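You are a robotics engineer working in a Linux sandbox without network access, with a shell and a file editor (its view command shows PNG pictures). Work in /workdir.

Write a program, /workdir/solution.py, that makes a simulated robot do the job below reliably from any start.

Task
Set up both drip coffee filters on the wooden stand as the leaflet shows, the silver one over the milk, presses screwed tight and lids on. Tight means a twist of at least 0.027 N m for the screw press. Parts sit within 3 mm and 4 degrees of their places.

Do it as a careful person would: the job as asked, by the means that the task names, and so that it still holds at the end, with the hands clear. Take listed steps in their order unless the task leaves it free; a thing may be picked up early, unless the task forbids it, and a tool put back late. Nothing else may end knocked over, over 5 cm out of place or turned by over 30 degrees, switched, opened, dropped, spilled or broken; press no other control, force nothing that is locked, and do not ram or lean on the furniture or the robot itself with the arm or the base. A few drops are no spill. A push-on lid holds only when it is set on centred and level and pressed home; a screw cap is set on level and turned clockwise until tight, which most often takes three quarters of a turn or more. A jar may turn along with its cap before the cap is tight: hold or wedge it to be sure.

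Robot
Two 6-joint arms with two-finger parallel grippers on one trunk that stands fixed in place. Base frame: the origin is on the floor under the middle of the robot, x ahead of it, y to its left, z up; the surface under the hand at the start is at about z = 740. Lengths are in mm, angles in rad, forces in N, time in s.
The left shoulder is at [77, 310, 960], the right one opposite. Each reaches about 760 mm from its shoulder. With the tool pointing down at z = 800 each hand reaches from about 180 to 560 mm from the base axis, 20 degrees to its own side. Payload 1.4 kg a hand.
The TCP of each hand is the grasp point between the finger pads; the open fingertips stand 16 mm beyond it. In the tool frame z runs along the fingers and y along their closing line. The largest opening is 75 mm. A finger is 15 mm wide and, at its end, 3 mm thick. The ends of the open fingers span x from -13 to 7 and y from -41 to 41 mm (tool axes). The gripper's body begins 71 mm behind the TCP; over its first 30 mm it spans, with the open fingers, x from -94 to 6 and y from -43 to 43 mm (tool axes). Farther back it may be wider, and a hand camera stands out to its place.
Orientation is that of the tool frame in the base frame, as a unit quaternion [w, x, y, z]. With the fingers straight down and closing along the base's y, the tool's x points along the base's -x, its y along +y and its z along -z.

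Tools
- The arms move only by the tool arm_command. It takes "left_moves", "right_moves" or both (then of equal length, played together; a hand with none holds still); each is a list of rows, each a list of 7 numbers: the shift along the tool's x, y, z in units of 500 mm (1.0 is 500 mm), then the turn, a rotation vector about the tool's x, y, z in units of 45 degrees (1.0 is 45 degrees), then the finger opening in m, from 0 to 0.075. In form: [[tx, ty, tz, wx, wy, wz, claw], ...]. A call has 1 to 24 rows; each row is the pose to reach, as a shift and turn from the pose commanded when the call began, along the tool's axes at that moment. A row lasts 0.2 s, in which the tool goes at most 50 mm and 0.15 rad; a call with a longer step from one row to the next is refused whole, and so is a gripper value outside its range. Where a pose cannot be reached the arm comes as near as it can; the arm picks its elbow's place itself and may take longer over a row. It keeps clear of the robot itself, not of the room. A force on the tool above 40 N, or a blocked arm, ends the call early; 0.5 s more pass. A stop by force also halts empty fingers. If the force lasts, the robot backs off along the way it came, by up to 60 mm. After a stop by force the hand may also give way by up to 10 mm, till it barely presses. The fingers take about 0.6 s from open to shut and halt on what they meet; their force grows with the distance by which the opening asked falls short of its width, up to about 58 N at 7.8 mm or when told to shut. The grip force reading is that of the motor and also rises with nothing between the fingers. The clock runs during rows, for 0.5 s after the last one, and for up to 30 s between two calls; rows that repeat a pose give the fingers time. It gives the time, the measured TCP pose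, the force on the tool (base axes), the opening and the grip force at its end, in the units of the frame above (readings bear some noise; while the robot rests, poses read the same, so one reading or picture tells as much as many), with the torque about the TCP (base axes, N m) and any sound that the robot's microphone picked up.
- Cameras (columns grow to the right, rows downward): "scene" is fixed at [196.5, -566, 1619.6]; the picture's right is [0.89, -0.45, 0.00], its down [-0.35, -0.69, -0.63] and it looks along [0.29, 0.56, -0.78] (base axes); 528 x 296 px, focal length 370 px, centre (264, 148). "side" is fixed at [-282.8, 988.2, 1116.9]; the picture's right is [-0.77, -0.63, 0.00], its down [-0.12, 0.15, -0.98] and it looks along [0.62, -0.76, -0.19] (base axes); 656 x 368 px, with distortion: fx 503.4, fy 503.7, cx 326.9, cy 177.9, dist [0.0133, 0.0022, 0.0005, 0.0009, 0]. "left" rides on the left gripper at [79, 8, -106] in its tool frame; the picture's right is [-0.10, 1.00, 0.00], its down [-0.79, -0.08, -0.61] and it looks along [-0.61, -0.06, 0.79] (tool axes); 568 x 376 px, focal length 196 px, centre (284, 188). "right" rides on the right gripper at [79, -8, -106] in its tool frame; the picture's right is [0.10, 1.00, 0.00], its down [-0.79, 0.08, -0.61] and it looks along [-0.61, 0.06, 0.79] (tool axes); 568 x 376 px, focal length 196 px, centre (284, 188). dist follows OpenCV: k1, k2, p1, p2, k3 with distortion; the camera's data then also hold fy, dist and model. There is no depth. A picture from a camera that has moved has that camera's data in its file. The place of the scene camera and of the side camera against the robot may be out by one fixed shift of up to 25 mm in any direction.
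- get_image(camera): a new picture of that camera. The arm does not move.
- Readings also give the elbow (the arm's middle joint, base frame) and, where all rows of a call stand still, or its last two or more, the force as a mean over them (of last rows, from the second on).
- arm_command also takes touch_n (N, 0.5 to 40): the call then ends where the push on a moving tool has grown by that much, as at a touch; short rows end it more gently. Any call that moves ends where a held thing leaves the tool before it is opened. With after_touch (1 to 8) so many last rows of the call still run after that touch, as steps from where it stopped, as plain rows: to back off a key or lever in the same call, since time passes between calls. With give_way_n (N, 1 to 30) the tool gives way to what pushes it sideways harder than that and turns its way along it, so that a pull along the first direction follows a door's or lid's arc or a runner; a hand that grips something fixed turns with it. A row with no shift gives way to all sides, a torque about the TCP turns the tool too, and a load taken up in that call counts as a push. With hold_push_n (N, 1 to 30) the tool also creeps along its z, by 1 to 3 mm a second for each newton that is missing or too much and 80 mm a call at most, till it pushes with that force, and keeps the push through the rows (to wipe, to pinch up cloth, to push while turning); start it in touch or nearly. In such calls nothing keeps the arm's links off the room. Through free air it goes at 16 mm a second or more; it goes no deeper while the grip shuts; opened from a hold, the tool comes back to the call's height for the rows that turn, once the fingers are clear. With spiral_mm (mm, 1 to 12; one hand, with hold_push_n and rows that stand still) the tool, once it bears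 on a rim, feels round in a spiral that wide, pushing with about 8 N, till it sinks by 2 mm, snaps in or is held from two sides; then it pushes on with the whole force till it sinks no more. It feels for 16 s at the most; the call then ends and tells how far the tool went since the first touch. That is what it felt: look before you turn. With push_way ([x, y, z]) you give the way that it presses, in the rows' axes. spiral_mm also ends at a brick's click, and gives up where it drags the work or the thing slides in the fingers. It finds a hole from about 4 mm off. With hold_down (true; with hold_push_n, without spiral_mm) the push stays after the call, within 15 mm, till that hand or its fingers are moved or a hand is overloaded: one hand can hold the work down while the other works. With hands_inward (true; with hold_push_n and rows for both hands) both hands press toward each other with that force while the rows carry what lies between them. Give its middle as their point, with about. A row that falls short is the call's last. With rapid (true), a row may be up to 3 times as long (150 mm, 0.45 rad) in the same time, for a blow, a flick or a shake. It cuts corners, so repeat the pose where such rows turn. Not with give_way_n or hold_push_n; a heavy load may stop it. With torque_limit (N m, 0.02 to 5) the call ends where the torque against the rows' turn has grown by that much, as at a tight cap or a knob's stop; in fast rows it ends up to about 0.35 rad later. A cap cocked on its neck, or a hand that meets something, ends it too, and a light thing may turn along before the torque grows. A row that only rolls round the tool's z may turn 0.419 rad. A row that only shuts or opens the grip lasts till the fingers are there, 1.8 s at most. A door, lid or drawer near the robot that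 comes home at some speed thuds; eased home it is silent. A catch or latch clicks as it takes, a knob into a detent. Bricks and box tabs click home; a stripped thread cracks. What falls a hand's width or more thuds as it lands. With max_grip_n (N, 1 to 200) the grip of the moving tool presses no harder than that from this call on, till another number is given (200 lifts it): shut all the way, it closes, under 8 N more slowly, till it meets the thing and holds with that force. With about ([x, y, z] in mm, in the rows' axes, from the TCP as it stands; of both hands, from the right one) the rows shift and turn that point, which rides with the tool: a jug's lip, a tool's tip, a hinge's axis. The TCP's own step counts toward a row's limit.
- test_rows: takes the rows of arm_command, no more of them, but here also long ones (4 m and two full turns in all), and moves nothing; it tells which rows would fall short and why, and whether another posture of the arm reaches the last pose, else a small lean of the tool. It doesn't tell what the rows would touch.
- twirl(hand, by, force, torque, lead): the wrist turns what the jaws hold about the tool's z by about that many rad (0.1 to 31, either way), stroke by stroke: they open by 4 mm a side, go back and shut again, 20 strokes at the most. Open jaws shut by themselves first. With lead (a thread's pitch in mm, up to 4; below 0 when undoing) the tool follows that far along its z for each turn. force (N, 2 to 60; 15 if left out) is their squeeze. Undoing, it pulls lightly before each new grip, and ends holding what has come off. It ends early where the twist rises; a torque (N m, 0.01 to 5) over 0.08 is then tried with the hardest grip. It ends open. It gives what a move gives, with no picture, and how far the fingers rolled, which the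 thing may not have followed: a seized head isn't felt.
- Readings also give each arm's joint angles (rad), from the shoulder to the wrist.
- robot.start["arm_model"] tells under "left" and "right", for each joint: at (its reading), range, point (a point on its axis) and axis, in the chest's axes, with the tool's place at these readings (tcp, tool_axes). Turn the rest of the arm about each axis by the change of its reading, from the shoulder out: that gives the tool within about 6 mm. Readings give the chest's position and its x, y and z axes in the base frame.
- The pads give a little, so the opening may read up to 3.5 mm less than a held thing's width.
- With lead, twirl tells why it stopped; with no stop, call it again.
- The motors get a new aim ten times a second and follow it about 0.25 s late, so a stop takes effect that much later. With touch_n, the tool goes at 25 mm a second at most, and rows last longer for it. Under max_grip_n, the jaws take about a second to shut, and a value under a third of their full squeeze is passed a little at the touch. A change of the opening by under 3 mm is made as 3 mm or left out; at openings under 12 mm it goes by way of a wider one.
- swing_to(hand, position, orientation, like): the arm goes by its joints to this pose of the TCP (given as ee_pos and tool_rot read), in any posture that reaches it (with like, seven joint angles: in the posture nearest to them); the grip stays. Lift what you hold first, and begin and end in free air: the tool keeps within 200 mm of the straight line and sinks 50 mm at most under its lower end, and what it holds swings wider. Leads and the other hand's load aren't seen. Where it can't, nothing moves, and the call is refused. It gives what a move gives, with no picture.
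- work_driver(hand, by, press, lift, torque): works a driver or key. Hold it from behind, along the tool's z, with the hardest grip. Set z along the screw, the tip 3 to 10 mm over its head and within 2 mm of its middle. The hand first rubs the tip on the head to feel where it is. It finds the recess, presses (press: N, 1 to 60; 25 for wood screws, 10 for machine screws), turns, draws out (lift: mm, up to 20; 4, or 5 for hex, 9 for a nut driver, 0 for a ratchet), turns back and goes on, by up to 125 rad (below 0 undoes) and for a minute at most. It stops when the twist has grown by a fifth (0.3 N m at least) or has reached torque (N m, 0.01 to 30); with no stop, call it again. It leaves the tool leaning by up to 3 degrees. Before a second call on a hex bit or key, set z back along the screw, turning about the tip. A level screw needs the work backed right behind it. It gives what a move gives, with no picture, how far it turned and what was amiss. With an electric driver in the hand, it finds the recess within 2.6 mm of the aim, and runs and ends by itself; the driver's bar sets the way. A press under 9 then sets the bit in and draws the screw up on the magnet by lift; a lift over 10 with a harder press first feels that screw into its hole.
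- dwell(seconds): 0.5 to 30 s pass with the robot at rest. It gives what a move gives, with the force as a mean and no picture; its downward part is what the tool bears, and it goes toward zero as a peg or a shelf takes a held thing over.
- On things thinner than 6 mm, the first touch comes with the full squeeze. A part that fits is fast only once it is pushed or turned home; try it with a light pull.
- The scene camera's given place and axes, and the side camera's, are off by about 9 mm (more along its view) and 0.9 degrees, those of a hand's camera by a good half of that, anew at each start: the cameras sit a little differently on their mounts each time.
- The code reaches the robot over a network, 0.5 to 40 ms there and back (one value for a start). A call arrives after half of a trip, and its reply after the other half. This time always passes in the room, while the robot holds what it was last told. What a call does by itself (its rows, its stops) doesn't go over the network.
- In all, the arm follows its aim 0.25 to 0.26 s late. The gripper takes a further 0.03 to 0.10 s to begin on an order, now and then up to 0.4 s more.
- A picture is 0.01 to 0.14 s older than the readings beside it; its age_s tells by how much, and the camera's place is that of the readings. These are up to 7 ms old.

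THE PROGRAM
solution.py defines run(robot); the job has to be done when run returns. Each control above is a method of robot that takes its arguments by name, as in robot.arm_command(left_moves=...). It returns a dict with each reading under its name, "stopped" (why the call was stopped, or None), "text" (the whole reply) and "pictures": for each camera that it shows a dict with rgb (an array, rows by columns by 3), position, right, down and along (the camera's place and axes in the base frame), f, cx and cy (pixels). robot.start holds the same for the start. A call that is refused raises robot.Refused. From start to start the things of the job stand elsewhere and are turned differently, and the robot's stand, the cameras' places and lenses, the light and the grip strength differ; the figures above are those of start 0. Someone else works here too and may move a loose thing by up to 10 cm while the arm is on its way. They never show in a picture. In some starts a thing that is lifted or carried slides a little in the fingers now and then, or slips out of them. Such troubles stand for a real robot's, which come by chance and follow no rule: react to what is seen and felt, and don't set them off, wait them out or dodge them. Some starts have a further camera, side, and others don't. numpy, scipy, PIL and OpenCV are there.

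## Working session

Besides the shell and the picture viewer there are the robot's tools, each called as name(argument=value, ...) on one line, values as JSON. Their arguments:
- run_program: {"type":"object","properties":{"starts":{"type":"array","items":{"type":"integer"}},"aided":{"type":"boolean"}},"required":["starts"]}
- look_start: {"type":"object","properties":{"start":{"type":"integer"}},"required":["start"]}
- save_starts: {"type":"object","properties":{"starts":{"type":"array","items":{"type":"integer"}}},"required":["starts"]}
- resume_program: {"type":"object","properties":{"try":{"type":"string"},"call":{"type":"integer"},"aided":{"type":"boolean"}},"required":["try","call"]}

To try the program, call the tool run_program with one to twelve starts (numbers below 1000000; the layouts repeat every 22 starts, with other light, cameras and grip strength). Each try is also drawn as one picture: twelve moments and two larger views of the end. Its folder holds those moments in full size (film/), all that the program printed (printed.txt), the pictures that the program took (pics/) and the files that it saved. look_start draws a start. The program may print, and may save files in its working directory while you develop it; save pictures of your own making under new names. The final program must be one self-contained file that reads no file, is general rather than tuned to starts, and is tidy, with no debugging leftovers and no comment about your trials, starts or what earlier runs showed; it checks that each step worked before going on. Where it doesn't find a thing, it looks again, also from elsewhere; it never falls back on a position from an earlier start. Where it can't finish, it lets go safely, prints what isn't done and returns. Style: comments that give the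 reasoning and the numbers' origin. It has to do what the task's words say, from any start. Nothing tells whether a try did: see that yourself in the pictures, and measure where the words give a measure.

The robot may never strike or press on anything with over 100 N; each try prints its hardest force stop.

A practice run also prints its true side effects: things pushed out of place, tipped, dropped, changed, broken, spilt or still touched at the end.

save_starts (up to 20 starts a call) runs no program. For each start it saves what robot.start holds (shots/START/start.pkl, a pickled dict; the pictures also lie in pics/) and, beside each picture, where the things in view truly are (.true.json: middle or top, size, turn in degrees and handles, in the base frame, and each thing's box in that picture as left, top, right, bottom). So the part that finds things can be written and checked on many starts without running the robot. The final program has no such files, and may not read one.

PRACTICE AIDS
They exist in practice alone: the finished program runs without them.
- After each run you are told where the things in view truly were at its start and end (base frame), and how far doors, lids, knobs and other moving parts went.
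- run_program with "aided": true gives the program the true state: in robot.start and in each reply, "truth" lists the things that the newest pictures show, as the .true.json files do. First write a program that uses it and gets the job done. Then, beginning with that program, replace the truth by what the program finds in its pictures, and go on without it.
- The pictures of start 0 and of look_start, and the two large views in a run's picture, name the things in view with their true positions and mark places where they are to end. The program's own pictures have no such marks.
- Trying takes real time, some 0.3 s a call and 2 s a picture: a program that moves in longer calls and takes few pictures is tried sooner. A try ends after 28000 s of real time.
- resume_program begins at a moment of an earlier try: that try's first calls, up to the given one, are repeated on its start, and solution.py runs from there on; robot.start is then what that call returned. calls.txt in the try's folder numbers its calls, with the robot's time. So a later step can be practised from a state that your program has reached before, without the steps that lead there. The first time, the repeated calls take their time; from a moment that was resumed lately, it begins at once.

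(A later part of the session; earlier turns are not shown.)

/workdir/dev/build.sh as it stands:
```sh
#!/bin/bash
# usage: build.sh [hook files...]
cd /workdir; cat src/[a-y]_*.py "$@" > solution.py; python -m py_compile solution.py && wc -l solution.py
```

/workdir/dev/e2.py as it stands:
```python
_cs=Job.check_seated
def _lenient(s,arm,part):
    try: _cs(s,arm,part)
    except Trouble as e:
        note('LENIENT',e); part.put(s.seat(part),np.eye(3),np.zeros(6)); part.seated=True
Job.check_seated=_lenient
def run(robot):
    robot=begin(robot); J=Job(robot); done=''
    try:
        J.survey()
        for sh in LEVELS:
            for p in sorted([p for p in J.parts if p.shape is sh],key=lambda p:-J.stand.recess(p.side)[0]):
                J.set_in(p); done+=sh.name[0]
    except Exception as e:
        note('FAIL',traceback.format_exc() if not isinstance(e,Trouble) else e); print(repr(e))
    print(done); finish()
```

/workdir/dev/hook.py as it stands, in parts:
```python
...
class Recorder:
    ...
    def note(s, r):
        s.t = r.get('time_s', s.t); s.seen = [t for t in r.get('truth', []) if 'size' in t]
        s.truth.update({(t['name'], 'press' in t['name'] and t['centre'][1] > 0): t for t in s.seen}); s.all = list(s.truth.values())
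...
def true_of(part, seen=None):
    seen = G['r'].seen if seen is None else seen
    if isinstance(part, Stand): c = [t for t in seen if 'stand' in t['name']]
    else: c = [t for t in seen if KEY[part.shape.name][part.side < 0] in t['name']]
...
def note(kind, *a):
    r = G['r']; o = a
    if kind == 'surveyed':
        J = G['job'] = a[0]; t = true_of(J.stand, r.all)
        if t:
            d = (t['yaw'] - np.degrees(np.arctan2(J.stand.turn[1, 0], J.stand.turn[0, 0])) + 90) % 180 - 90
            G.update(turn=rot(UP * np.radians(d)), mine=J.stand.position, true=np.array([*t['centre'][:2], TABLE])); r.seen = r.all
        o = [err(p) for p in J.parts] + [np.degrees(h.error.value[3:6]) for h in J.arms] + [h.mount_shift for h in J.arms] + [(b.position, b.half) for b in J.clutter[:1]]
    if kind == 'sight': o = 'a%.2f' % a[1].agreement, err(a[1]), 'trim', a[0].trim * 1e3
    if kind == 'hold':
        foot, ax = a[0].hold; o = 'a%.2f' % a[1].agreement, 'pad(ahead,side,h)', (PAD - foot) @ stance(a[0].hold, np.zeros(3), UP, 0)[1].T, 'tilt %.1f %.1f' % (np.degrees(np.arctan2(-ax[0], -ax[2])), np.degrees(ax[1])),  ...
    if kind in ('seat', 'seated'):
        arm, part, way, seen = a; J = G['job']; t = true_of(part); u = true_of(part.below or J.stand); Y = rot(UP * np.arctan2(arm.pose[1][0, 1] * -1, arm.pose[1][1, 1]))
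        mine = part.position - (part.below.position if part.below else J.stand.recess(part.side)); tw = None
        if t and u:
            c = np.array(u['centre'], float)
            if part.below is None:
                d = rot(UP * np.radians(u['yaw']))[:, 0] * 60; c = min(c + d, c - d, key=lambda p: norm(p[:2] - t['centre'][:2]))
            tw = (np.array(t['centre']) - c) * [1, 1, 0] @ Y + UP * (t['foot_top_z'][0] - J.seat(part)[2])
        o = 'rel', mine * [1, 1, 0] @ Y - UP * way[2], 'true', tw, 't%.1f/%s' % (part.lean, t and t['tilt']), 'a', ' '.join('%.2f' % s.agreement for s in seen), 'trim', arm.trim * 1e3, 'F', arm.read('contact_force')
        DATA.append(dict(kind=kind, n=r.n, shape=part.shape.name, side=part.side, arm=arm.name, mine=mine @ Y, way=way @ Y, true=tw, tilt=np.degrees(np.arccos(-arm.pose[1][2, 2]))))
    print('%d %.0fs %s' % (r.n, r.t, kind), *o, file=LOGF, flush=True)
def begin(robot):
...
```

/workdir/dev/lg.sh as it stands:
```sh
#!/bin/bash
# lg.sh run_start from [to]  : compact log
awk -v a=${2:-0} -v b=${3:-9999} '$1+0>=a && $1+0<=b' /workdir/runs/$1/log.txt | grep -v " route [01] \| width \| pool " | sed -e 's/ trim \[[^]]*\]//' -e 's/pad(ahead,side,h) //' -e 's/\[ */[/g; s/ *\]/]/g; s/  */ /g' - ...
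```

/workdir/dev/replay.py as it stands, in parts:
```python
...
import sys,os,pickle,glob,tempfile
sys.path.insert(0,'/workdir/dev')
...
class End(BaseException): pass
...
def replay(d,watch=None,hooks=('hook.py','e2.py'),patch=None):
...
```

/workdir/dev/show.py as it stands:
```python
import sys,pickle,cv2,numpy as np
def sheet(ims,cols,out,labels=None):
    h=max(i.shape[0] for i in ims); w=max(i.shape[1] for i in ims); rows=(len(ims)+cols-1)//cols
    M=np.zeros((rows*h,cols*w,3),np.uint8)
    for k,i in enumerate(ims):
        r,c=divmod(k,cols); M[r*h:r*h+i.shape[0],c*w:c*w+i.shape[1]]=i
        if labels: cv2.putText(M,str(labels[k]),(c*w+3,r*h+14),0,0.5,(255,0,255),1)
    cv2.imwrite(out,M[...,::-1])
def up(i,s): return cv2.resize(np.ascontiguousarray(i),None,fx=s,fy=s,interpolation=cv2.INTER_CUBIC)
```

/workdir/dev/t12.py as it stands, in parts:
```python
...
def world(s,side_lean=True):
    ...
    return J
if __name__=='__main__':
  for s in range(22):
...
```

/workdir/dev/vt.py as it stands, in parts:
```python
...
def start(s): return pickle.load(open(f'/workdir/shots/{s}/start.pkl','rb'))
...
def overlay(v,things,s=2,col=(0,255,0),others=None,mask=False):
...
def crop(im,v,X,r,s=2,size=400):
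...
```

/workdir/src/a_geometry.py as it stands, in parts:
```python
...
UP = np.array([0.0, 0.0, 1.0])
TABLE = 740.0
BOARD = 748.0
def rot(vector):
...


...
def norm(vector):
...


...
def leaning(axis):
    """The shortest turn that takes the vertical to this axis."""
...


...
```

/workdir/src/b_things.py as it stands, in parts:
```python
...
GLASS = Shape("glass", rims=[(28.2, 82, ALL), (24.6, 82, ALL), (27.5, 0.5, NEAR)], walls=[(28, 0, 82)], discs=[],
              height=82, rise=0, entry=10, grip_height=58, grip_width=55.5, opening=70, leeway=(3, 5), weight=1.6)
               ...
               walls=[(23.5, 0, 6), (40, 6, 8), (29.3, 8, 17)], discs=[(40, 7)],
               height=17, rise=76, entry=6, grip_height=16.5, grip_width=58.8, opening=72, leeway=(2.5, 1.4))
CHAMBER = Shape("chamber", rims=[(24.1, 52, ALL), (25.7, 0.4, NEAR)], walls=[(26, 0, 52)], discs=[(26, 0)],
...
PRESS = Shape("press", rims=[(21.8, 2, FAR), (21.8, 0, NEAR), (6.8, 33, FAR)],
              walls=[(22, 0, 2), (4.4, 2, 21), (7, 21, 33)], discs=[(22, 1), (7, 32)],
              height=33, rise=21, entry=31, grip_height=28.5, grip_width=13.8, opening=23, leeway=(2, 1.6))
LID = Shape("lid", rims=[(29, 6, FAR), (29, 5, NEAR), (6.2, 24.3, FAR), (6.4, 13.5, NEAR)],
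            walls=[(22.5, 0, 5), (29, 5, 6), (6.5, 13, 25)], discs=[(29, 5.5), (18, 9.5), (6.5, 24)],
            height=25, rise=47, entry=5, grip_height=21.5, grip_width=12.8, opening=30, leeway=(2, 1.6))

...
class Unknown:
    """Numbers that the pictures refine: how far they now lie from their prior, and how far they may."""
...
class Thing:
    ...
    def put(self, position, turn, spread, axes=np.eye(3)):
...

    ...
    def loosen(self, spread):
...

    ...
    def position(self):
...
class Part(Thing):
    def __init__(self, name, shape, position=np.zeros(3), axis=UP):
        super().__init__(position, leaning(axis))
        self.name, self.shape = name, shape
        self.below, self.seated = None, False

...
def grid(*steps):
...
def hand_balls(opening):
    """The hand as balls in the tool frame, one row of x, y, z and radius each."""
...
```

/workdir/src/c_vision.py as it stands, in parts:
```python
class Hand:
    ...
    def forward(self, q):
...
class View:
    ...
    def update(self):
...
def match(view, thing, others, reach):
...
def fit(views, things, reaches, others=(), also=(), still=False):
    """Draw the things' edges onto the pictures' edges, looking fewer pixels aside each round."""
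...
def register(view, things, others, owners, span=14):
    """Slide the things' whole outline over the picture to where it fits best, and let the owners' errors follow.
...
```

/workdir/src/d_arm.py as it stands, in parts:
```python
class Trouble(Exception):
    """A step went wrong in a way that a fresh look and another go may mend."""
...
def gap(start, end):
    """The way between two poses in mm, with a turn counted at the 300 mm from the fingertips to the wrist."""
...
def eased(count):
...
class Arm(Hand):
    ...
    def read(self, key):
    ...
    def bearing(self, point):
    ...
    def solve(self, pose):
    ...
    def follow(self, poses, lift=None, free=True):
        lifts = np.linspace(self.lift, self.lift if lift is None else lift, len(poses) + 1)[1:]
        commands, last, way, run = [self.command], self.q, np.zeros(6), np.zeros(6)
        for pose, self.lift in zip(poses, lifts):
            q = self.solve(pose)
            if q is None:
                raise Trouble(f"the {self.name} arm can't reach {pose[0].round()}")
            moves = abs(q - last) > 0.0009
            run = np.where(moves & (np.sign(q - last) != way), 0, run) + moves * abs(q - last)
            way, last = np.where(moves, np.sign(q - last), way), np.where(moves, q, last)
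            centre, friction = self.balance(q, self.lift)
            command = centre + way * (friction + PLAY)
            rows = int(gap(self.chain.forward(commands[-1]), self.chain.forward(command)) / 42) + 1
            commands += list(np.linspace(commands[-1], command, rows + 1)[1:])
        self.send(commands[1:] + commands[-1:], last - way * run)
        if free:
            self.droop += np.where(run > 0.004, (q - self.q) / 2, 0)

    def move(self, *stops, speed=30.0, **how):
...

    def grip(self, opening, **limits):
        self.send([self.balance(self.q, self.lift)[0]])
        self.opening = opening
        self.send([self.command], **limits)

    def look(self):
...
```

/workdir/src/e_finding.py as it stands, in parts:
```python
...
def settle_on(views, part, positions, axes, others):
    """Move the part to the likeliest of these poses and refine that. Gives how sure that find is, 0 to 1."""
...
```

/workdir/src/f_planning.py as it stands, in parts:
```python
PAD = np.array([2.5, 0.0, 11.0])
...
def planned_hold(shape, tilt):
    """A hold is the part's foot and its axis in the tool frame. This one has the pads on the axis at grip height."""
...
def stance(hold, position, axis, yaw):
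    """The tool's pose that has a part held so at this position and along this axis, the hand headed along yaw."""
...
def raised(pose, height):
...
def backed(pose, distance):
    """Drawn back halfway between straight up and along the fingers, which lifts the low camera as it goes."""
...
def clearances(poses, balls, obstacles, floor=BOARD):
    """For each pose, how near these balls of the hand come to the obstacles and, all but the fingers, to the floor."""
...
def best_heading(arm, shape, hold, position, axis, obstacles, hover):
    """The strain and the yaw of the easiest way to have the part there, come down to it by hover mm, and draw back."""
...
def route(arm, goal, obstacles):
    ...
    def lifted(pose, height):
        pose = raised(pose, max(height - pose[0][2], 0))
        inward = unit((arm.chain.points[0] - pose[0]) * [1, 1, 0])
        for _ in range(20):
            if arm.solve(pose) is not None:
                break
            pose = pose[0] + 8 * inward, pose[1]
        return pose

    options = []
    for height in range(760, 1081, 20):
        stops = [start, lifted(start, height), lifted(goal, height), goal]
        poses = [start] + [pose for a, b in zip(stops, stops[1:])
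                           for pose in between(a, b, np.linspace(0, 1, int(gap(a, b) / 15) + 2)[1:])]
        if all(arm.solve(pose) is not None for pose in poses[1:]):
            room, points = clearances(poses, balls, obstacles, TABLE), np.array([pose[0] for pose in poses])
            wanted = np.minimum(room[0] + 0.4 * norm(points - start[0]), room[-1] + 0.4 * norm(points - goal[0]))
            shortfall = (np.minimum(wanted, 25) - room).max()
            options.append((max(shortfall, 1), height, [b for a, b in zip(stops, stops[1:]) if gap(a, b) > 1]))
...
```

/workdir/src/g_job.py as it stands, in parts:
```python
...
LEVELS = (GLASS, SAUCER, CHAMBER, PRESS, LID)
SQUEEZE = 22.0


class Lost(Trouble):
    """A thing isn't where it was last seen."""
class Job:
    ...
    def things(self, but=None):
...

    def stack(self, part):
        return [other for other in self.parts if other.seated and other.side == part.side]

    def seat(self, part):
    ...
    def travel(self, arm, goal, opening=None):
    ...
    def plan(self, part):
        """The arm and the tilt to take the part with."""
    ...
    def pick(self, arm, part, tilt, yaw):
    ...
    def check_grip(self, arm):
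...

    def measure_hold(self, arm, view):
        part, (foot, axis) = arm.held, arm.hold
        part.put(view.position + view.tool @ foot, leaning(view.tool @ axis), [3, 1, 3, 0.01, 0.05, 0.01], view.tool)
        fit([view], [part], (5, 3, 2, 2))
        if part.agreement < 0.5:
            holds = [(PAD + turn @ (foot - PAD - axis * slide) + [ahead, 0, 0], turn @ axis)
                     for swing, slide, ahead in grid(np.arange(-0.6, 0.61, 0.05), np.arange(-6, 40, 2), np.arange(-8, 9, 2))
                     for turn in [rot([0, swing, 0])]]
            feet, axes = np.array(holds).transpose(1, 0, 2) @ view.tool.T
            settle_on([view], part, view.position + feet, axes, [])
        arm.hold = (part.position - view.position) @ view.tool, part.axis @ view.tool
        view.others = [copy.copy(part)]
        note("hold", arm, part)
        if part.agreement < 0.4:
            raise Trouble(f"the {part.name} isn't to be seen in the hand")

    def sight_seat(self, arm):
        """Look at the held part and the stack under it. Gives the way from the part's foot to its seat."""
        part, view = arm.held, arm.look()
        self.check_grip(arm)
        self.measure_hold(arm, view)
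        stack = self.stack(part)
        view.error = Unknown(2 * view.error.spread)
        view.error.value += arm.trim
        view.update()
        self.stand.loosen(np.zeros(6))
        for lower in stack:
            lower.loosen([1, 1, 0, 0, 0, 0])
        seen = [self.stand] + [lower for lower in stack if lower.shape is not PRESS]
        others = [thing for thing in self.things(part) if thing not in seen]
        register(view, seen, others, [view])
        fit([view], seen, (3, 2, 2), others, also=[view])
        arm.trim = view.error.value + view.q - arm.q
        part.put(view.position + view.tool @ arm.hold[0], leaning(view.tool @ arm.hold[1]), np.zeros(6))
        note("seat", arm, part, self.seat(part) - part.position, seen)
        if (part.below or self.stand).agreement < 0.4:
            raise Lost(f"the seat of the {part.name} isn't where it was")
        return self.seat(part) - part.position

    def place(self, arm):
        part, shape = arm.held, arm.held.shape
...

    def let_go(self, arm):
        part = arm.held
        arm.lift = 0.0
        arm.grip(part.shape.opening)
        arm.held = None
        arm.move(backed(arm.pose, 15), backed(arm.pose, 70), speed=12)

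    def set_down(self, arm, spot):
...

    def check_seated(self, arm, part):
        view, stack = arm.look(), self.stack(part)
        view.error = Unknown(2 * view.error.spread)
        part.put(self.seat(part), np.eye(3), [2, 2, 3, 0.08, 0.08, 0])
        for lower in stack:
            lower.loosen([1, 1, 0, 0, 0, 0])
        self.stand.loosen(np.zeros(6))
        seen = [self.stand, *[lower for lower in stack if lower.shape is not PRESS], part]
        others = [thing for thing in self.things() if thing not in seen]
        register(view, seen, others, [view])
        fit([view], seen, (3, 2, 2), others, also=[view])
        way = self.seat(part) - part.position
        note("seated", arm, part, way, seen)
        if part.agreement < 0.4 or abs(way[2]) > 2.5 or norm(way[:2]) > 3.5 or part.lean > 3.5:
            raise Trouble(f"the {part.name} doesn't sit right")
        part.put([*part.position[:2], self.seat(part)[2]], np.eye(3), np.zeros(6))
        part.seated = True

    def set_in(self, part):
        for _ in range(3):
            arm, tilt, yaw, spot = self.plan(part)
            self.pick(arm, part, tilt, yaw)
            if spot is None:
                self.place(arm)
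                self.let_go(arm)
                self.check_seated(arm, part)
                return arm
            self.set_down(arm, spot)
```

```bash
cd /workdir && cat > dev/ed.py <<'EOF'
def sub(f,a,b):
    f='/workdir/src/'+f; s=open(f).read(); assert s.count(a)==1,(f,a,s.count(a)); open(f,'w').write(s.replace(a,b))
def between(f,a,b,new):
    """replace from the start of a up to (not including) b; b=None: to the end"""
    f='/workdir/src/'+f; s=open(f).read(); assert s.count(a)==1,(f,a,s.count(a)); i=s.index(a); j=len(s) if b is None else s.index(b,i+1); open(f,'w').write(s[:i]+new+s[j:])
EOF
cd dev && python - <<'EOF'
from ed import *
sub('d_arm.py',"self.droop += np.where(run > 0.004, (q - self.q) / 2, 0)","self.droop += (q - self.q) * np.interp(run, [0.003, 0.005, 0.2], [0, 0.25, 0.5])")
sub('d_arm.py','''    def grip(self''','''    def nudge(self, point, way):
        """Shift this point of the hand by a small level way with the wrist alone, whose steps are the finest."""
        q = self.q + self.trim
        points, axes = self.forward(q)[2:]
        step = np.zeros(6)
        step[3:5] = np.linalg.solve(np.cross(axes, point - points)[3:5, :2].T, way[:2])
        self.follow([self.forward(q + step * share)[:2] for share in (0.6, 1)], free=False)

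    def grip(self''')
sub('b_things.py',"grip_height=16.5, grip_width=58.8, opening=72, leeway=(2.5, 1.4))","grip_height=15.5, grip_width=58.8, opening=72, leeway=(3, 2.3))")
sub('b_things.py',"opening=23, leeway=(2, 1.6))","opening=23, leeway=(2.5, 2.3))")
sub('b_things.py',"opening=30, leeway=(2, 1.6))","opening=30, leeway=(2.5, 2.3))")
sub('b_things.py',"self.below, self.seated = None, False","self.below, self.seated, self.tight = None, False, False")
between('f_planning.py','''    options = []
    for height in range(760''',None,'''    lowest = CRUISE - min((balls[:, :3] @ tool[2] - balls[:, 3]).min() for _, tool in (start, goal))
    options = []
    for height in np.arange(lowest, 1081, 20):
        stops = [start, lifted(start, height), lifted(goal, height), goal]
        poses = [start] + [pose for a, b in zip(stops, stops[1:])
                           for pose in between(a, b, np.linspace(0, 1, int(gap(a, b) / 15) + 2)[1:])]
        if all(arm.solve(pose) is not None for pose in poses[1:]):
            room, points = clearances(poses, balls, obstacles, TABLE), np.array([pose[0] for pose in poses])
            wanted = np.minimum(room[0] + 0.4 * norm(points - start[0]), room[-1] + 0.4 * norm(points - goal[0]))
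            shortfall = (np.minimum(wanted, 25) - room).max()
            options.append((shortfall + (height - lowest) / 30, [b for a, b in zip(stops, stops[1:]) if gap(a, b) > 1]))
            if shortfall <= 1:
                break
    if not options:
        raise Trouble(f"the {arm.name} arm has no way to {goal[0].round()}")
    note("route", round(min(option[0] for option in options)), len(options))
    return min(options, key=lambda option: option[0])[1] or [goal]


def about(pose, point, angle):
    """The pose swung by this many degrees round the vertical through the point."""
    turn = rot(UP * np.radians(angle))
    return point + turn @ (pose[0] - point), turn @ pose[1]


def widest_stroke(arm, tilt, position, obstacles):
    """The degrees through which the hand can turn a press at this position in one go, and the yaw to begin at."""
    yaws = arm.bearing(position) + np.arange(90, -91, -5)
    poses = [stance(planned_hold(PRESS, tilt), position, UP, yaw) for yaw in yaws]
    rooms = clearances([raised(pose, -SINK) for pose in poses], hand_balls(PRESS.opening), obstacles)
    best, run = (0, 0.0), []
    for yaw, pose, room in zip(yaws, poses, rooms):
        q = arm.solve(pose)
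        fits = room > 10 and q is not None and q[2] > 0.85 and arm.solve(backed(pose, 40)) is not None
        run = run + [yaw] if fits else []
        best = max(best, (run[0] - yaw, run[0])) if run else best
    return best
''')
sub('f_planning.py',"TILTS = ","CRUISE = BOARD + GLASS.height + 10\nSINK = 5.0\nTILTS = ")
between('g_job.py','    def measure_hold(','    def let_go','''    def measure_hold(self, arm, view):
        part, (foot, axis) = arm.held, arm.hold
        part.put(view.position + view.tool @ foot, leaning(view.tool @ axis), [3, 1, 3, 0.01, 0.05, 0.01], view.tool)
        others = [part.below] if part.below and part.below.seated else []
        fit([view], [part], (4, 3, 2, 2), others)
        if part.agreement < 0.5:
            holds = [(PAD + turn @ (foot - PAD - axis * slide) + [ahead, 0, 0], turn @ axis)
                     for swing, slide, ahead in grid(np.arange(-0.6, 0.61, 0.05), np.arange(-6, 40, 2), np.arange(-8, 9, 2))
                     for turn in [rot([0, swing, 0])]]
            feet, axes = np.array(holds).transpose(1, 0, 2) @ view.tool.T
            settle_on([view], part, view.position + feet, axes, [])
        note("hold", arm, part)
        if part.agreement < 0.4:
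            raise Trouble(f"the {part.name} isn't to be seen in the hand")
        arm.hold = (part.position - view.position) @ view.tool, part.axis @ view.tool
        view.others = [copy.copy(part)]

    def sight_stack(self, arm, view, side, extra=()):
        """Fit what stands on this side of the stand, and trim the arm's readings to match."""
        stack = [part for part in self.stack(side) if part.shape is not PRESS]
        view.error = Unknown(2 * view.error.spread)
        view.error.value += arm.trim
        view.update()
        self.stand.loosen(np.zeros(6))
        for part in stack:
            part.loosen([1, 1, 0, 0, 0, 0])
        seen = [self.stand, *stack, *extra]
        others = [thing for thing in self.things(arm.held) if thing not in seen]
        register(view, seen, others, [view])
        fit([view], seen, (3, 2, 2), others, also=[view])
        arm.trim = view.error.value + view.q - arm.q
        if (stack or [self.stand])[-1].agreement < 0.4:
            raise Lost(f"the {(stack or [self.stand])[-1].name} isn't where it was")
        return seen

    def sight_seat(self, arm):
        """Look at the held part and the stack under it. Gives the way from the part's foot to its seat."""
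        part, view = arm.held, arm.look()
        self.check_grip(arm)
        self.measure_hold(arm, view)
        seen = self.sight_stack(arm, view, part.side)
        part.put(view.position + view.tool @ arm.hold[0], leaning(view.tool @ arm.hold[1]), np.zeros(6))
        note("seat", arm, part, self.seat(part) - part.position, seen)
        return self.seat(part) - part.position

    def place(self, arm):
        part, shape = arm.held, arm.held.shape
        cost, yaw = best_heading(arm, shape, arm.hold, self.seat(part), UP, self.obstacles(part, self.seat(part)),
                                 shape.entry + 15)
        if not np.isfinite(cost):
            raise Trouble(f"held as it is, the {part.name} can't be brought to its seat")

        def over(height):
            return stance(arm.hold, self.seat(part) + UP * height, UP, yaw)

        self.travel(arm, over(shape.entry + 26))
        self.sight_seat(arm)
        for _ in range(6):
            arm.move(over(shape.entry + 4), speed=6)
            way = self.sight_seat(arm)
            for _ in range(3):
                if 1.1 < norm(way[:2]) < 5:
                    arm.nudge(part.position, way)
                    way = self.sight_seat(arm)
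            if norm(way[:2]) < 1.8:
                left = max(shape.entry - 10, 0)
                arm.move(raised(arm.pose, way[2] + left - 2.5), speed=4, free=False)
                way = self.sight_seat(arm)
                if way[2] + left > -max(shape.entry / 2, 3) if not left else way[2] + left > -5:
                    if left:
                        arm.move(over(-1), speed=5, free=False)
                    return
            arm.move(raised(arm.pose, shape.entry + 10 + way[2]), speed=6)
        raise Trouble(f"the {part.name} didn't go into its seat")

''')
between('g_job.py','    def check_seated(',None,'''    def check_seated(self, arm, part):
        part.put(self.seat(part), np.eye(3), [2, 2, 3, 0.08, 0.08, 0])
        seen = self.sight_stack(arm, arm.look(), part.side, [part])
        way = self.seat(part) - part.position
        note("seated", arm, part, way, seen)
        if part.agreement < 0.4 or abs(way[2]) > 2.5 or norm(way[:2]) > 3.5 or part.lean > 3.5:
            raise Trouble(f"the {part.name} doesn't sit right")
        part.put([*part.position[:2], self.seat(part)[2]], np.eye(3), np.zeros(6))
        part.seated = True

    def set_in(self, part):
        for _ in range(3):
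            arm, tilt, yaw, spot = self.plan(part)
            self.pick(arm, part, tilt, yaw)
            if spot is None:
                self.place(arm)
                self.let_go(arm)
                self.check_seated(arm, part)
                return arm
            self.set_down(arm, spot)

    def sight_press(self, arm, press):
        """Look at the press in its chamber. Gives how far it has sunk since the start of its thread."""
        height = press.position[2]
        press.put([*press.below.position[:2], height], np.eye(3), [0, 0, 1.5, 0, 0, 0])
        view = arm.look()
        seen = self.sight_stack(arm, view, press.side)
        press.put([*press.below.position[:2], height], np.eye(3), [0.3, 0.3, 1.5, 0, 0, 0])
        fit([view], [press], (3, 2, 2), [press.below])
        note("press", arm, press, seen)
        return self.seat(press)[2] - press.position[2]

    def stroke(self, arm, press, angle):
        arm.grip(0, max_grip_n=SQUEEZE)
        if abs(arm.read("grip_width") - PRESS.grip_width) > 3:
            raise Trouble(f"the knob of the {press.name} isn't between the pads")
        pose = arm.pose
        arm.follow([pose] * 3, lift=-PUSH, free=False)
        shares = eased(int(angle / 7) + 3)
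        arm.follow([about(pose, press.position, -angle * share) for share in shares], free=False)
        note("stroke", arm, press)
        arm.follow([arm.pose] * 2, lift=0.0, free=False)
        arm.grip(PRESS.opening)

    def screw(self, press):
        obstacles = self.obstacles(press, press.position)
        options = [(*widest_stroke(arm, tilt, press.position, obstacles), tilt, arm)
                   for arm in self.arms for tilt in range(0, 41, 5)]
        angle, yaw, tilt, arm = max(options, key=lambda option: min(option[0], 150) - 2 * option[2])
        note("screw", angle, yaw, tilt, arm.name)
        if angle < 25:
            raise Trouble(f"there is no room to turn the {press.name}")

        def grasp(aside=0.0):
            return stance(planned_hold(PRESS, tilt), press.position + 0.5 * UP, UP, yaw + aside)

        self.travel(arm, backed(grasp(), 40), PRESS.opening)
        self.sight_press(arm, press)
        arm.move(backed(grasp(), 15), speed=10)
        self.sight_press(arm, press)
        arm.move(grasp(), speed=6)
        for stroke in range(int(8.5 * 360 / angle) + 1):
            self.sight_press(arm, press)
            note("knob miss", (arm.pose[0] - grasp()[0]) @ rot(UP * np.radians(yaw)))
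            self.stroke(arm, press, angle)
            arm.follow([grasp(angle * (share - 1)) for share in eased(int(angle / 7) + 3)])
        self.sight_press(arm, press)
        arm.move(backed(arm.pose, 15), backed(arm.pose, 40), speed=10)
        self.sight_press(arm, press)
        press.tight = True
''')
sub('g_job.py','''    def stack(self, part):
        return [other for other in self.parts if other.seated and other.side == part.side]''','''    def stack(self, side):
        return [part for part in self.parts if part.seated and part.side == side]''')
sub('g_job.py',"SQUEEZE = 22.0\n","SQUEEZE = 22.0\nPUSH = 10.0\n")
EOF
cat > t12b.py <<'EOF'
exec(open('t12.py').read().split("if __name__")[0])
for s in range(22):
    J=world(s); o=''
    for p in J.parts[:8]: p.put(J.seat(p),np.eye(3),np.zeros(6)); p.seated=True
    for press in J.parts[6:8]:
        ob=J.obstacles(press,press.position)
        op=[(*widest_stroke(a,t,press.position,ob),t,a) for a in J.arms for t in range(0,41,5)]
        angle,yaw,tilt,arm=max(op,key=lambda o:min(o[0],150)-2*o[2])
        o+='  r%3.0f %s t%2d %3.0f from %+4.0f'%(norm((press.position-arm.chain.points[0])[:2]),arm.name[0],tilt,angle,yaw-arm.bearing(press.position))
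    print(s,o)
EOF
python t12b.py
```

```text
0   r454 r t10 180 from  +90  r542 r t40 120 from  +60
1   r473 l t15 150 from  +75  r466 l t10 150 from  +75
2   r633 l t 0   0 from  +30  r511 r t30 130 from  +65
3   r540 l t35 110 from  +55  r452 l t 5 180 from  +90
4   r589 l t 0   0 from  +26  r526 r t30 110 from  +55
5   r495 l t20 130 from  +65  r444 r t 5 180 from  +90
6   r495 l t20 130 from  +65  r523 r t30 110 from  +55
7   r526 l t30 110 from  +55  r448 l t 5 180 from  +90
8   r439 l t 5 180 from  +90  r501 l t25 130 from  +65
9   r464 l t10 160 from  +80  r569 r t40  90 from  +45
10   r563 r t40 100 from  +50  r444 r t 5 180 from  +90
11   r571 l t40  90 from  +45  r461 r t10 170 from  +85
12   r511 l t30 130 from  +65  r629 l t 0   0 from  +34
13   r546 l t35 100 from  +50  r523 r t30 110 from  +55
14   r505 l t30 140 from  +70  r552 r t40 110 from  +55
15   r444 l t 5 180 from  +90  r486 r t15 130 from  +65
16   r447 r t 5 180 from  +90  r539 r t35 110 from  +55
17   r461 r t10 170 from  +85  r536 r t35 110 from  +55
18   r432 l t 5 180 from  +90  r499 r t25 140 from  +70
19   r472 l t15 150 from  +75  r533 r t30 100 from  +50
20   r466 l t10 150 from  +75  r585 l t 0   0 from  +31
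21   r574 l t 0   0 from  +27  r497 r t25 140 from  +70
```

```bash
cd /workdir/dev && python - <<'EOF'
from ed import *
sub('f_planning.py',"q[2] > 0.85 and arm.solve(backed(pose, 40)) is not None","q[2] > 0.65")
sub('b_things.py',"grip_height=28.5, grip_width=13.8, opening=23","grip_height=30, grip_width=13.8, opening=23")
between('g_job.py','''        options = [(*widest_stroke''','''        note("screw"''','''        options = [(*widest_stroke(arm, tilt, press.position, obstacles), tilt, arm)
                   for arm in self.arms for tilt in range(0, 51, 5)]
        angle, yaw, tilt, arm = max(options, key=lambda option: min(option[0], 150) / (1 + (option[2] / 42) ** 4))
        angle, yaw = min(angle, 150), yaw - angle / 2
''')
between('g_job.py','''        def grasp(aside=0.0):''',None,'''        def grasp(aside=0.0):
            return stance(planned_hold(PRESS, tilt), press.position, UP, yaw + aside)

        def swing(start, end):
            arm.follow([grasp(start + (end - start) * share) for share in eased(int(abs(end - start) / 7) + 3)])

        self.travel(arm, backed(grasp(), 40), PRESS.opening)
        self.sight_press(arm, press)
        arm.move(backed(grasp(), 15), speed=10)
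        self.sight_press(arm, press)
        arm.move(grasp(), speed=6)
        swing(0, angle / 2)
        for stroke in range(int(8.5 * 360 / angle) + 1):
            self.sight_press(arm, press)
            note("knob miss", (arm.pose[0] - grasp(angle / 2)[0]) @ rot(UP * np.radians(yaw + angle / 2)))
            self.stroke(arm, press, angle)
            swing(-angle / 2, angle / 2)
        swing(angle / 2, 0)
        self.sight_press(arm, press)
        arm.move(backed(arm.pose, 15), backed(arm.pose, 40), speed=10)
        self.sight_press(arm, press)
        press.tight = True
''')
s=open('t12b.py').read().replace("range(0,41,5)","range(0,51,5)").replace("min(o[0],150)-2*o[2]","min(o[0],150)/(1+(o[2]/42)**4)").replace("print(s,o)","print(s,o,end='\\n' if s%2 else ' |')"); open('t12b.py','w').write(s)
s=open('hook.py').read()
s=s.replace("    print('%d %.0fs %s'","""    if kind in ('press', 'stroke'):
        arm, press = a[:2]; J = G['job']; t = true_of(press); u = true_of(press.below); o = []
        if kind == 'press':
            o = ['a%.2f/%.2f' % (press.agreement, press.below.agreement), 'sunk %.1f' % (J.seat(press)[2] - press.position[2])]
            if t and u: o += ['true %.0f' % (u['centre'][2] + 11.5 - t['centre'][2]), 'rel', (t['yaw'] - u['yaw']) % 360, 'ch', u['yaw'], u['centre'], u['tilt']]
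        else: o = ['Tz', arm.read('wrist_torque')[2], 'F', arm.read('contact_force'), 'w', arm.read('grip_width')]
    print('%d %.0fs %s'""")
open('hook.py','w').write(s)
s=open('e2.py').read()
s=s.replace("J.set_in(p); done+=sh.name[0]","J.set_in(p); done+=sh.name[0]\n                if sh is PRESS: J.screw(p); done+='!'")
open('e2.py','w').write(s)
EOF
python t12b.py; cd ..; dev/build.sh dev/hook.py dev/e2.py
```

```text
0   r454 r t 5 180 from  +90  r542 r t35 120 from  +60 |1   r473 l t10 180 from  +90  r466 l t 5 180 from  +90
2   r619 r t40  40 from  +20  r511 r t25 140 from  +70 |3   r540 l t30 110 from  +55  r452 l t 5 180 from  +90
4   r589 l t40  80 from  +40  r526 r t30 130 from  +65 |5   r495 l t15 150 from  +75  r444 r t 0 180 from  +90
6   r495 l t15 150 from  +75  r523 r t25 120 from  +60 |7   r526 l t30 130 from  +65  r448 l t 5 180 from  +90
8   r439 l t 0 180 from  +90  r501 l t20 150 from  +75 |9   r464 l t 5 180 from  +90  r569 r t35  90 from  +45
10   r563 r t35  90 from  +45  r444 r t 0 180 from  +90 |11   r571 l t40 100 from  +50  r461 r t 5 180 from  +90
12   r511 l t25 140 from  +70  r579 r t40  90 from  +45 |13   r546 l t30 100 from  +50  r523 r t25 120 from  +60
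14   r505 l t25 150 from  +75  r552 r t35 110 from  +55 |15   r444 l t 0 180 from  +90  r486 r t10 180 from  +90
16   r447 r t 5 180 from  +90  r539 r t30 110 from  +55 |17   r461 r t 5 180 from  +90  r536 r t30 110 from  +55
18   r432 l t 0 180 from  +90  r499 r t20 150 from  +75 |19   r472 l t10 180 from  +90  r533 r t30 120 from  +60
20   r466 l t 5 180 from  +90  r585 l t40  90 from  +45 |21   r574 l t40 100 from  +50  r497 r t20 160 from  +80
1391 solution.py
```

run_program(starts=[13,2,3], aided=true)

```text
start 13: the program ran to its end; ended at 793 s after 510 calls; force stops 0; side effects: none; picture: runs/020_start13/film.png
truly, at the start (base frame, mm): wooden coffee stand middle [531.0, 34.0, 750.0], turned 59.0 degrees; glass of condensed milk middle [641.0, 297.0, 789.0], turned -82.0 degrees; silver filter saucer middle [480.0, -178.0, 756.0], turned -117.0 degrees; silver filter chamber middle [489.0, 378.0, 774.0], turned -60.0 degrees; silver filter lid middle [510.0, 482.0, 760.0], turned 130.0 degrees; empty coffee tumbler middle [650.0, -162.0, 789.0], turned 159.0 degrees; red filter saucer middle [486.0, 252.0, 756.0], turned 45.0 degrees; red filter chamber middle [664.0, -329.0, 774.0], turned 146.0 degrees; red filter lid middle [482.0, -334.0, 760.0], turned 10.0 degrees; screw press middle [601.0, 367.0, 764.0], turned -99.0 degrees; screw press middle [577.0, -302.0, 764.0], turned -44.0 degrees; coffee glass board middle [556.0, 360.0, 744.0], turned -82.0 degrees; blue washing trug middle [585.0, -517.0, 782.0], turned 180.0 degrees; yellow t-shirt middle [594.0, -520.0, 777.0], its own corners (two of the hem, then the upper outer ends) [[590.0, -441.0, 746.0], [598.0, -513.0, 746.0], [496.0, -569.0, 746.0], [671.0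, -466.0, 746.0]], the middle of its top edge [571.0, -604.0, 750.0], 21% lying open; drip filter board middle [572.0, -262.0, 744.0], turned -90.0 degrees
truly, at the end (base frame, mm): wooden coffee stand middle [531.0, 34.0, 750.0], turned 59.0 degrees; glass of condensed milk middle [562.0, 85.0, 792.0], turned -112.0 degrees; silver filter saucer middle [562.0, 87.0, 835.0], turned -120.0 degrees; silver filter chamber middle [561.0, 87.0, 861.0], turned -179.0 degrees; silver filter lid middle [510.0, 482.0, 760.0], turned 130.0 degrees; empty coffee tumbler middle [500.0, -18.0, 792.0], turned 179.0 degrees; red filter saucer middle [499.0, -19.0, 835.0], turned 13.0 degrees; red filter chamber middle [499.0, -20.0, 861.0], turned -169.0 degrees; red filter lid middle [482.0, -334.0, 760.0], turned 10.0 degrees; screw press middle [561.0, 87.0, 868.0], turned 146.0 degrees; screw press middle [499.0, -20.0, 873.0], turned -140.0 degrees; drip filter board middle [572.0, -262.0, 744.0], turned -90.0 degrees; coffee glass board middle [556.0, 360.0, 744.0], turned -82.0 degrees; drip coffee leaflet middle [825.0, 220.0, 873.0], turned -90.0 degrees
Lost("the red filter's chamber isn't where it was")
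ggssccp!p

start 2: the program ran to its end; ended at 58 s after 42 calls; force stops 0; side effects: none; picture: runs/020_start2/film.png
truly, at the start (base frame, mm): wooden coffee stand middle [549.0, -19.0, 750.0], turned -176.0 degrees; glass of condensed milk middle [647.0, 200.0, 789.0], turned -143.0 degrees; silver filter saucer middle [532.0, -172.0, 754.0], turned -101.0 degrees; silver filter chamber middle [642.0, 442.0, 771.0], turned 109.0 degrees; silver filter lid middle [520.0, 438.0, 759.0], turned 155.0 degrees; empty coffee tumbler middle [628.0, -211.0, 789.0], turned 164.0 degrees; red filter saucer middle [461.0, 299.0, 756.0], turned 58.0 degrees; red filter chamber middle [638.0, -407.0, 774.0], turned -180.0 degrees; red filter lid middle [501.0, -363.0, 760.0], turned 164.0 degrees; screw press middle [488.0, 199.0, 764.0], turned -9.0 degrees; screw press middle [572.0, -312.0, 764.0], turned -90.0 degrees; blue washing trug middle [585.0, -567.0, 782.0], turned 180.0 degrees; yellow t-shirt middle [594.0, -570.0, 777.0], its own corners (two of the hem, then the upper outer ends) [[590.0, -491.0, 746.0], [598.0, -563.0, 746.0], [496.0, -619.0, 746.0], [671.0, -516.0, 746.0]], the middle of its top edge [571.0, -654.0, 750.0], 21% lying open; coffee glass board middle [579.0, 299.0, 744.0], turned -91.0 degrees; drip filter board middle [572.0, -312.0, 744.0], turned -90.0 degrees
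truly, at the end (base frame, mm): wooden coffee stand middle [549.0, -19.0, 750.0], turned -176.0 degrees; glass of condensed milk middle [647.0, 200.0, 789.0], turned -143.0 degrees; silver filter saucer middle [532.0, -172.0, 754.0], turned -101.0 degrees; silver filter chamber middle [642.0, 442.0, 771.0], turned 109.0 degrees; silver filter lid middle [520.0, 438.0, 759.0], turned 155.0 degrees; empty coffee tumbler middle [628.0, -211.0, 789.0], turned 164.0 degrees; red filter saucer middle [461.0, 299.0, 756.0], turned 58.0 degrees; red filter chamber middle [638.0, -407.0, 774.0], turned -180.0 degrees; red filter lid middle [501.0, -363.0, 760.0], turned 164.0 degrees; screw press middle [488.0, 199.0, 764.0], turned -9.0 degrees; screw press middle [572.0, -312.0, 764.0], turned -90.0 degrees; blue washing trug middle [585.0, -567.0, 782.0], turned 180.0 degrees; yellow t-shirt middle [594.0, -570.0, 777.0], its own corners (two of the hem, then the upper outer ends) [[590.0, -491.0, 746.0], [598.0, -563.0, 746.0], [496.0, -619.0, 746.0], [671.0, -516.0, 746.0]], the middle of its top edge [571.0, -654.0, 750.0], 21% lying open; coffee glass board middle [579.0, 299.0, 744.0], turned -91.0 degrees; drip filter board middle [572.0, -312.0, 744.0], turned -90.0 degrees
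Trouble("the silver filter's glass wasn't found")

start 3: the program ran to its end; ended at 117 s after 77 calls; force stops 0; side effects: none; picture: runs/020_start3/film.png
truly, at the start (base frame, mm): wooden coffee stand middle [489.0, 55.0, 750.0], turned -167.0 degrees; glass of condensed milk middle [665.0, 300.0, 789.0], turned -163.0 degrees; silver filter saucer middle [522.0, -145.0, 756.0], turned -18.0 degrees; silver filter chamber middle [599.0, 476.0, 772.0], turned -127.0 degrees; silver filter lid middle [448.0, 462.0, 759.0], turned 69.0 degrees; empty coffee tumbler middle [710.0, -179.0, 787.0], turned -104.0 degrees; red filter saucer middle [453.0, 335.0, 756.0], turned 148.0 degrees; red filter chamber middle [666.0, -342.0, 774.0], turned 90.0 degrees; red filter lid middle [560.0, -257.0, 760.0], turned -118.0 degrees; screw press middle [655.0, 385.0, 764.0], turned -78.0 degrees; screw press middle [647.0, -261.0, 764.0], turned -100.0 degrees; yellow t-shirt middle [594.0, -520.0, 777.0], its own corners (two of the hem, then the upper outer ends) [[590.0, -441.0, 746.0], [598.0, -513.0, 746.0], [496.0, -569.0, 746.0], [671.0, -466.0, 746.0]], the middle of its top edge [571.0, -604.0, 750.0], 21% lying open; blue washing trug middle [585.0, -517.0, 782.0], turned 180.0 degrees; drip filter board middle [572.0, -262.0, 744.0], turned -90.0 degrees; coffee glass board middle [561.0, 337.0, 744.0], turned -93.0 degrees
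truly, at the end (base frame, mm): wooden coffee stand middle [489.0, 55.0, 750.0], turned -167.0 degrees; glass of condensed milk middle [548.0, 68.0, 792.0], turned 172.0 degrees; silver filter saucer middle [522.0, -145.0, 756.0], turned -18.0 degrees; silver filter chamber middle [599.0, 476.0, 772.0], turned -127.0 degrees; silver filter lid middle [448.0, 462.0, 759.0], turned 69.0 degrees; empty coffee tumbler middle [710.0, -179.0, 787.0], turned -104.0 degrees; red filter saucer middle [453.0, 335.0, 756.0], turned 148.0 degrees; red filter chamber middle [666.0, -342.0, 774.0], turned 90.0 degrees; red filter lid middle [560.0, -257.0, 760.0], turned -118.0 degrees; screw press middle [655.0, 385.0, 764.0], turned -78.0 degrees; screw press middle [647.0, -261.0, 764.0], turned -100.0 degrees; drip filter board middle [572.0, -262.0, 744.0], turned -90.0 degrees; yellow t-shirt middle [594.0, -520.0, 777.0], its own corners (two of the hem, then the upper outer ends) [[590.0, -441.0, 746.0], [598.0, -513.0, 746.0], [496.0, -569.0, 746.0], [671.0, -466.0, 746.0]], the middle of its top edge [571.0, -604.0, 750.0], 21% lying open; blue washing trug middle [585.0, -517.0, 782.0], turned 180.0 degrees; drip coffee leaflet middle [825.0, 220.0, 873.0], turned -90.0 degrees; coffee glass board middle [561.0, 337.0, 744.0], turned -93.0 degrees
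Lost("the red filter's glass isn't where it was")
g
```

```bash
cd /workdir; dev/lg.sh 020_start13 180 | grep -v "knob miss\| hold " | awk '/ stroke /{printf " Tz%s Fz%s\n",$5,$9;next} / press a/{printf "%s",$0; next} {print}' | cut -c1-150; dev/lg.sh 020_start13 180 | grep "knob miss" | awk '{printf "%s %s %s ",$5,$6,$7}'; echo; grep pool runs/020_start2/log.txt; dev/lg.sh 020_start3 68
```

```text
181 261s sight a0.76 [1.3 3. 1.3] t0/0
183 263s sight a0.72 [2.2 3.1 1.5] t0/0
185 265s sight a0.68 [2.9 3.1 1.8] t1/0
185 265s grasp miss [-1.7 1.3 -1.6]
189 269s route 3 5
192 276s seat rel [-2.2 -0.2 59.3] true [-3.1 -0.3 59.] t1.9/1 a 0.69 0.81 0.65 0.78 F [2.9 -1.3 0.4]
194 278s seat rel [0.6 0.3 36.4] true [0.9 0.4 36.] t0.2/0 a 0.63 0.83 0.67 0.87 F [-0.6 -0.3 0.4]
196 279s seat rel [0.2 -0.7 36.4] true [1.3 -0.5 36.] t0.2/1 a 0.63 0.82 0.68 0.85 F [-0.8 0.1 -0.5]
198 282s seat rel [-0.1 -1.1 18.2] true [1.3 -0.5 17.] t1.5/1 a 0.63 0.91 0.68 0.75 F [-2.7 1.4 -1.1]
203 288s seated rel [-0.1 -0.2 0.4] true [0. 0. -0.] t0.5/0 a 0.67 0.85 0.70 0.68 0.81 F [-0.2 -0.1 -1.]
203 288s screw 110.0 -23.599960478232585 35 left
203 288s route -5 1
205 290s press a0.72/0.77 sunk -0.2 true -0 rel 325.0 ch -94.0 [564.0, 84.0, 861.0] 0207 291s press a0.61/0.83 sunk -0.3 true -0 rel 325.0 ch -94.0 [5
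219 311s press a0.70/0.89 sunk -0.0 true -0 rel 214.0 ch -95.0 [563.0, 85.0, 861.0] 0 Tz-0.02 Fz8.5]
228 326s press a0.70/0.86 sunk 0.3 true 0 rel 104.0 ch -95.0 [562.0, 84.0, 861.0] 0 Tz0.01 Fz8.8]
237 341s press a0.67/0.84 sunk 0.5 true 0 rel 357.0 ch -95.0 [565.0, 84.0, 861.0] 0 Tz0.03 Fz8.9]
246 357s press a0.70/0.85 sunk 0.6 true 0 rel 245.0 ch -96.0 [566.0, 84.0, 861.0] 0 Tz0.03 Fz8.4]
255 373s press a0.39/0.48 sunk 0.9 true 0 rel 135.0 ch -97.0 [564.0, 85.0, 861.0] 0 Tz0.01 Fz9.]
264 388s press a0.42/0.48 sunk 1.1 true 0 rel 28.0 ch -98.0 [563.0, 86.0, 861.0] 0 Tz-0.02 Fz8.]
273 404s press a0.61/0.54 sunk 1.5 true 2 rel 277.0 ch -98.0 [562.0, 84.0, 861.0] 0 Tz0.0 Fz7.8]
282 419s press a0.85/0.87 sunk 1.7 true 2 rel 166.0 ch -99.0 [564.0, 85.0, 861.0] 0 Tz0.02 Fz7.6]
291 434s press a0.77/0.82 sunk 1.8 true 2 rel 60.0 ch -96.0 [564.0, 83.0, 861.0] 0 Tz0.03 Fz9.5]
300 449s press a0.74/0.77 sunk 2.2 true 2 rel 307.0 ch -97.0 [562.0, 84.0, 861.0] 0 Tz0.0 Fz9.1]
309 466s press a0.73/0.86 sunk 2.4 true 2 rel 196.0 ch -100.0 [561.0, 84.0, 861.0] 0 Tz0.0 Fz10.9]
318 482s press a0.75/0.83 sunk 2.6 true 2 rel 90.0 ch -100.0 [562.0, 83.0, 861.0] 0 Tz-0.02 Fz8.8]
327 497s press a0.73/0.86 sunk 2.9 true 2 rel 340.0 ch -102.0 [561.0, 84.0, 861.0] 0 Tz-0.01 Fz11.6]
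336 513s press a0.77/0.83 sunk 3.1 true 2 rel 224.0 ch -103.0 [560.0, 85.0, 861.0] 0 Tz0.03 Fz8.9]
345 529s press a0.79/0.81 sunk 3.4 true 4 rel 114.0 ch -103.0 [561.0, 84.0, 861.0] 0 Tz0.01 Fz9.1]
354 544s press a0.75/0.85 sunk 3.6 true 4 rel 6.0 ch -103.0 [561.0, 85.0, 861.0] 0 Tz0.02 Fz9.4]
363 559s press a0.84/0.84 sunk 3.8 true 4 rel 255.0 ch -104.0 [560.0, 86.0, 861.0] 0 Tz0.05 Fz8.]
372 574s press a0.76/0.82 sunk 4.1 true 4 rel 146.0 ch -104.0 [561.0, 85.0, 861.0] 0 Tz0.04 Fz11.1]
381 590s press a0.78/0.82 sunk 4.4 true 4 rel 36.0 ch -104.0 [563.0, 85.0, 861.0] 0 Tz0.06 Fz8.2]
390 605s press a0.75/0.85 sunk 4.5 true 4 rel 325.0 ch -143.0 [561.0, 86.0, 861.0] 0 Tz0.04 Fz8.7]
399 620s press a0.78/0.83 sunk 4.5 true 4 rel 325.0 ch 120.0 [561.0, 86.0, 861.0] 0 Tz-0.02 Fz8.1]
408 635s press a0.77/0.81 sunk 4.5 true 4 rel 325.0 ch 24.0 [562.0, 87.0, 861.0] 0 Tz0.03 Fz7.4]
417 650s press a0.76/0.81 sunk 4.5 true 4 rel 325.0 ch -60.0 [562.0, 86.0, 861.0] 0 Tz0.01 Fz7.6]
426 665s press a0.83/0.82 sunk 4.5 true 4 rel 325.0 ch -153.0 [562.0, 87.0, 861.0] 0 Tz0.01 Fz8.6]
435 681s press a0.80/0.81 sunk 4.6 true 4 rel 325.0 ch 97.0 [561.0, 88.0, 861.0] 0 Tz0.01 Fz8.3]
444 696s press a0.77/0.82 sunk 4.5 true 4 rel 325.0 ch 3.0 [563.0, 87.0, 861.0] 0 Tz0.09 Fz8.7]
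453 711s press a0.79/0.85 sunk 4.6 true 4 rel 325.0 ch -88.0 [562.0, 87.0, 861.0] 0 Tz0.02 Fz8.]
463 729s press a0.76/0.84 sunk 4.3 true 4 rel 325.0 ch -179.0 [561.0, 87.0, 861.0] 0465 731s press a0.78/0.76 sunk 4.4 true 4 rel 325.0 ch -179.0 [561
466 735s route -6 1
468 739s sight a0.91 [0.4 -2.2 1.4] t0/0
470 741s sight a0.90 [0.1 -2.4 1.8] t0/0
472 742s sight a0.83 [0.2 -2.3 1.8] t0/0
472 742s grasp miss [-0.8 -0.1 -1.3]
476 746s route 3 5
479 755s seat rel [-1.3 1.5 56.7] true [-2.5 1.7 57.] t0.5/0 a 0.75 0.68 0.81 0.71 F [-1.4 -1.3 -0.7]
481 757s seat rel [0.3 -0.8 36.4] true [-0.5 -0.8 36.] t1.4/0 a 0.77 0.68 0.80 0.81 F [-0.9 -1. -0.2]
483 758s seat rel [-2.4 0.6 36.] true [-2.2 0.2 35.] t0.3/1 a 0.77 0.71 0.81 0.78 F [-0.7 0. -0.2]
485 759s seat rel [2. -1. 41.] true [2.2 -0.2 41.] t0.6/1 a 0.77 0.75 0.82 0.75 F [1.3 0.1 0.4]
487 760s seat rel [-0. 0.8 43.2] true [0.5 0.8 43.] t0.1/0 a 0.76 0.74 0.81 0.78 F [-1. -0.6 -0.6]
489 763s seat rel [0.7 0.4 20.2] true [0.5 0.8 19.] t1.0/0 a 0.79 0.67 0.82 0.81 F [-1.4 0.4 -0.5]
494 769s seated rel [-0.6 -0. 1.2] true [0. 0. 0.] t0.7/0 a 0.76 0.72 0.83 0.81 0.86 F [-0.6 0.6 -0.8]
494 769s screw 130.0 32.89787538700527 25 right
494 769s route -6 1
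496 771s press a0.92/0.75 sunk -0.6 true -0 rel 158.0 ch -169.0 [502.0, -17.0, 861.0] 0498 772s press a0.81/0.74 sunk -0.8 true -0 rel 158.0 ch -169.0
510 793s FAIL the red chamber isn't where it was
[-2.1 -0.3 -0.3] [2.4 -1.2 -0.1] [0.5 1. 0.6] [-2.2 1. 1.1] [-0.1 0.9 -0.7] [0.1 1.4 0.5] [0.5 0.3 1.2] [-1.5 -0.5 -1.2] [1.8 -2.8 -1.] [1. 2.4 1.] [0.3 -3.2 1.9] [0.6 0.1 -1.5] [0.9 1.2 0.8] [0.2 -1.8 0.9] [-0.4 -1.2 0.8] [0.2 1.5 -0.3] [0.3 -0.6 -0.8] [-0.3 -1. 1.8] [0.6 0.8 -1.1] [-1. 0.3 1.6] [-0.1 -1.4 -0.2] [-0. -0.5 -0.3] [-1.3 -0.5 0.3] [0.3 1.1 -0.9] [-0.7 -0.5 -0.] [0.8 -0.3 0.1] [-1. 0.7 -0.] [0.7 -0.4 1.] [-1. 0.2 -1.4] 
42 58s pool saucer [0.68, 0.65, 0.33, 0.24] [-0.49, 0.68]
42 58s pool lid [0.71, 0.67, 0.28, 0.23] [-0.46, 0.76]
42 58s pool chamber [0.58, 0.34, 0.3, 0.17] [0.57, 0.54]
42 58s pool press [0.61, 0.55, 0.09, 0.08] [-316.6, 199.02]
42 58s pool glass [0.39, 0.12, 0.1, 0.08] [-0.14]
70 102s seated rel [-1.4 0.1 1.5] true [0.7 -0.2 0.] t0.3/0 a 0.65 0.57 F [0.9 -1. -0.7]
70 102s plan red glass [(8.0, 3.7, 'right', 65), (2.1, inf, 'right', 75), (inf, 0.2, 'left', 30)]
70 102s spot inf (290.0, -240.0, 740.0)
70 102s spot 19.7 (325.0, 0.0, 740.0)
70 102s route -17 1
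71 110s route -15 1
73 114s sight a0.58 [13.7 -2.8 0.7] t14/17
75 116s sight a0.60 [12. -3.3 1.6] t14/17
77 117s sight a0.45 [10.8 -3.5 2.3] t14/17
77 117s FAIL the red glass isn't where it was
```

```bash
cd /workdir/dev && cat >> replay.py <<'EOF'
def shots(d,W,kinds=None,r=75,size=500,hooks=('hook.py','e2.py')):
    """overlay pictures at the given call numbers (also where the program failed)"""
    from vt import crop,overlay
    ims={}; last={}
    def patch(m):
        old=m.Arm.look
        def look(s): last['v']=old(s); last['n']=s.robot.n; last['arm']=s; return last['v']
        m.Arm.look=look
    def watch(m,i,kind,*a):
        if i in W and last.get('n')==i and 'job' in m.G:
            J=m.G['job']; v=last['v']; T=[t for t in J.things() if m.norm(t.position-v.position)<170]
            ims[i]=crop(overlay(v,T,4),v,v.position+v.tool@[0,0,30],r,4,size)
            if i==max(W) and kind not in('hold','width'): raise End('done')
    m,log=replay(d,watch,hooks,patch); return [ims[k] for k in sorted(ims)],log
EOF
cat > t13.py <<'EOF'
from replay import *
from vt import sheet
ims,log=shots('020_start13',(246,255,264,501,510),r=90); ims2,log=shots('020_start3',(77,),r=90)
sheet(ims+ims2,3,'/workdir/pics/a.png')
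EOF
python t13.py
```

```text
done
done
```

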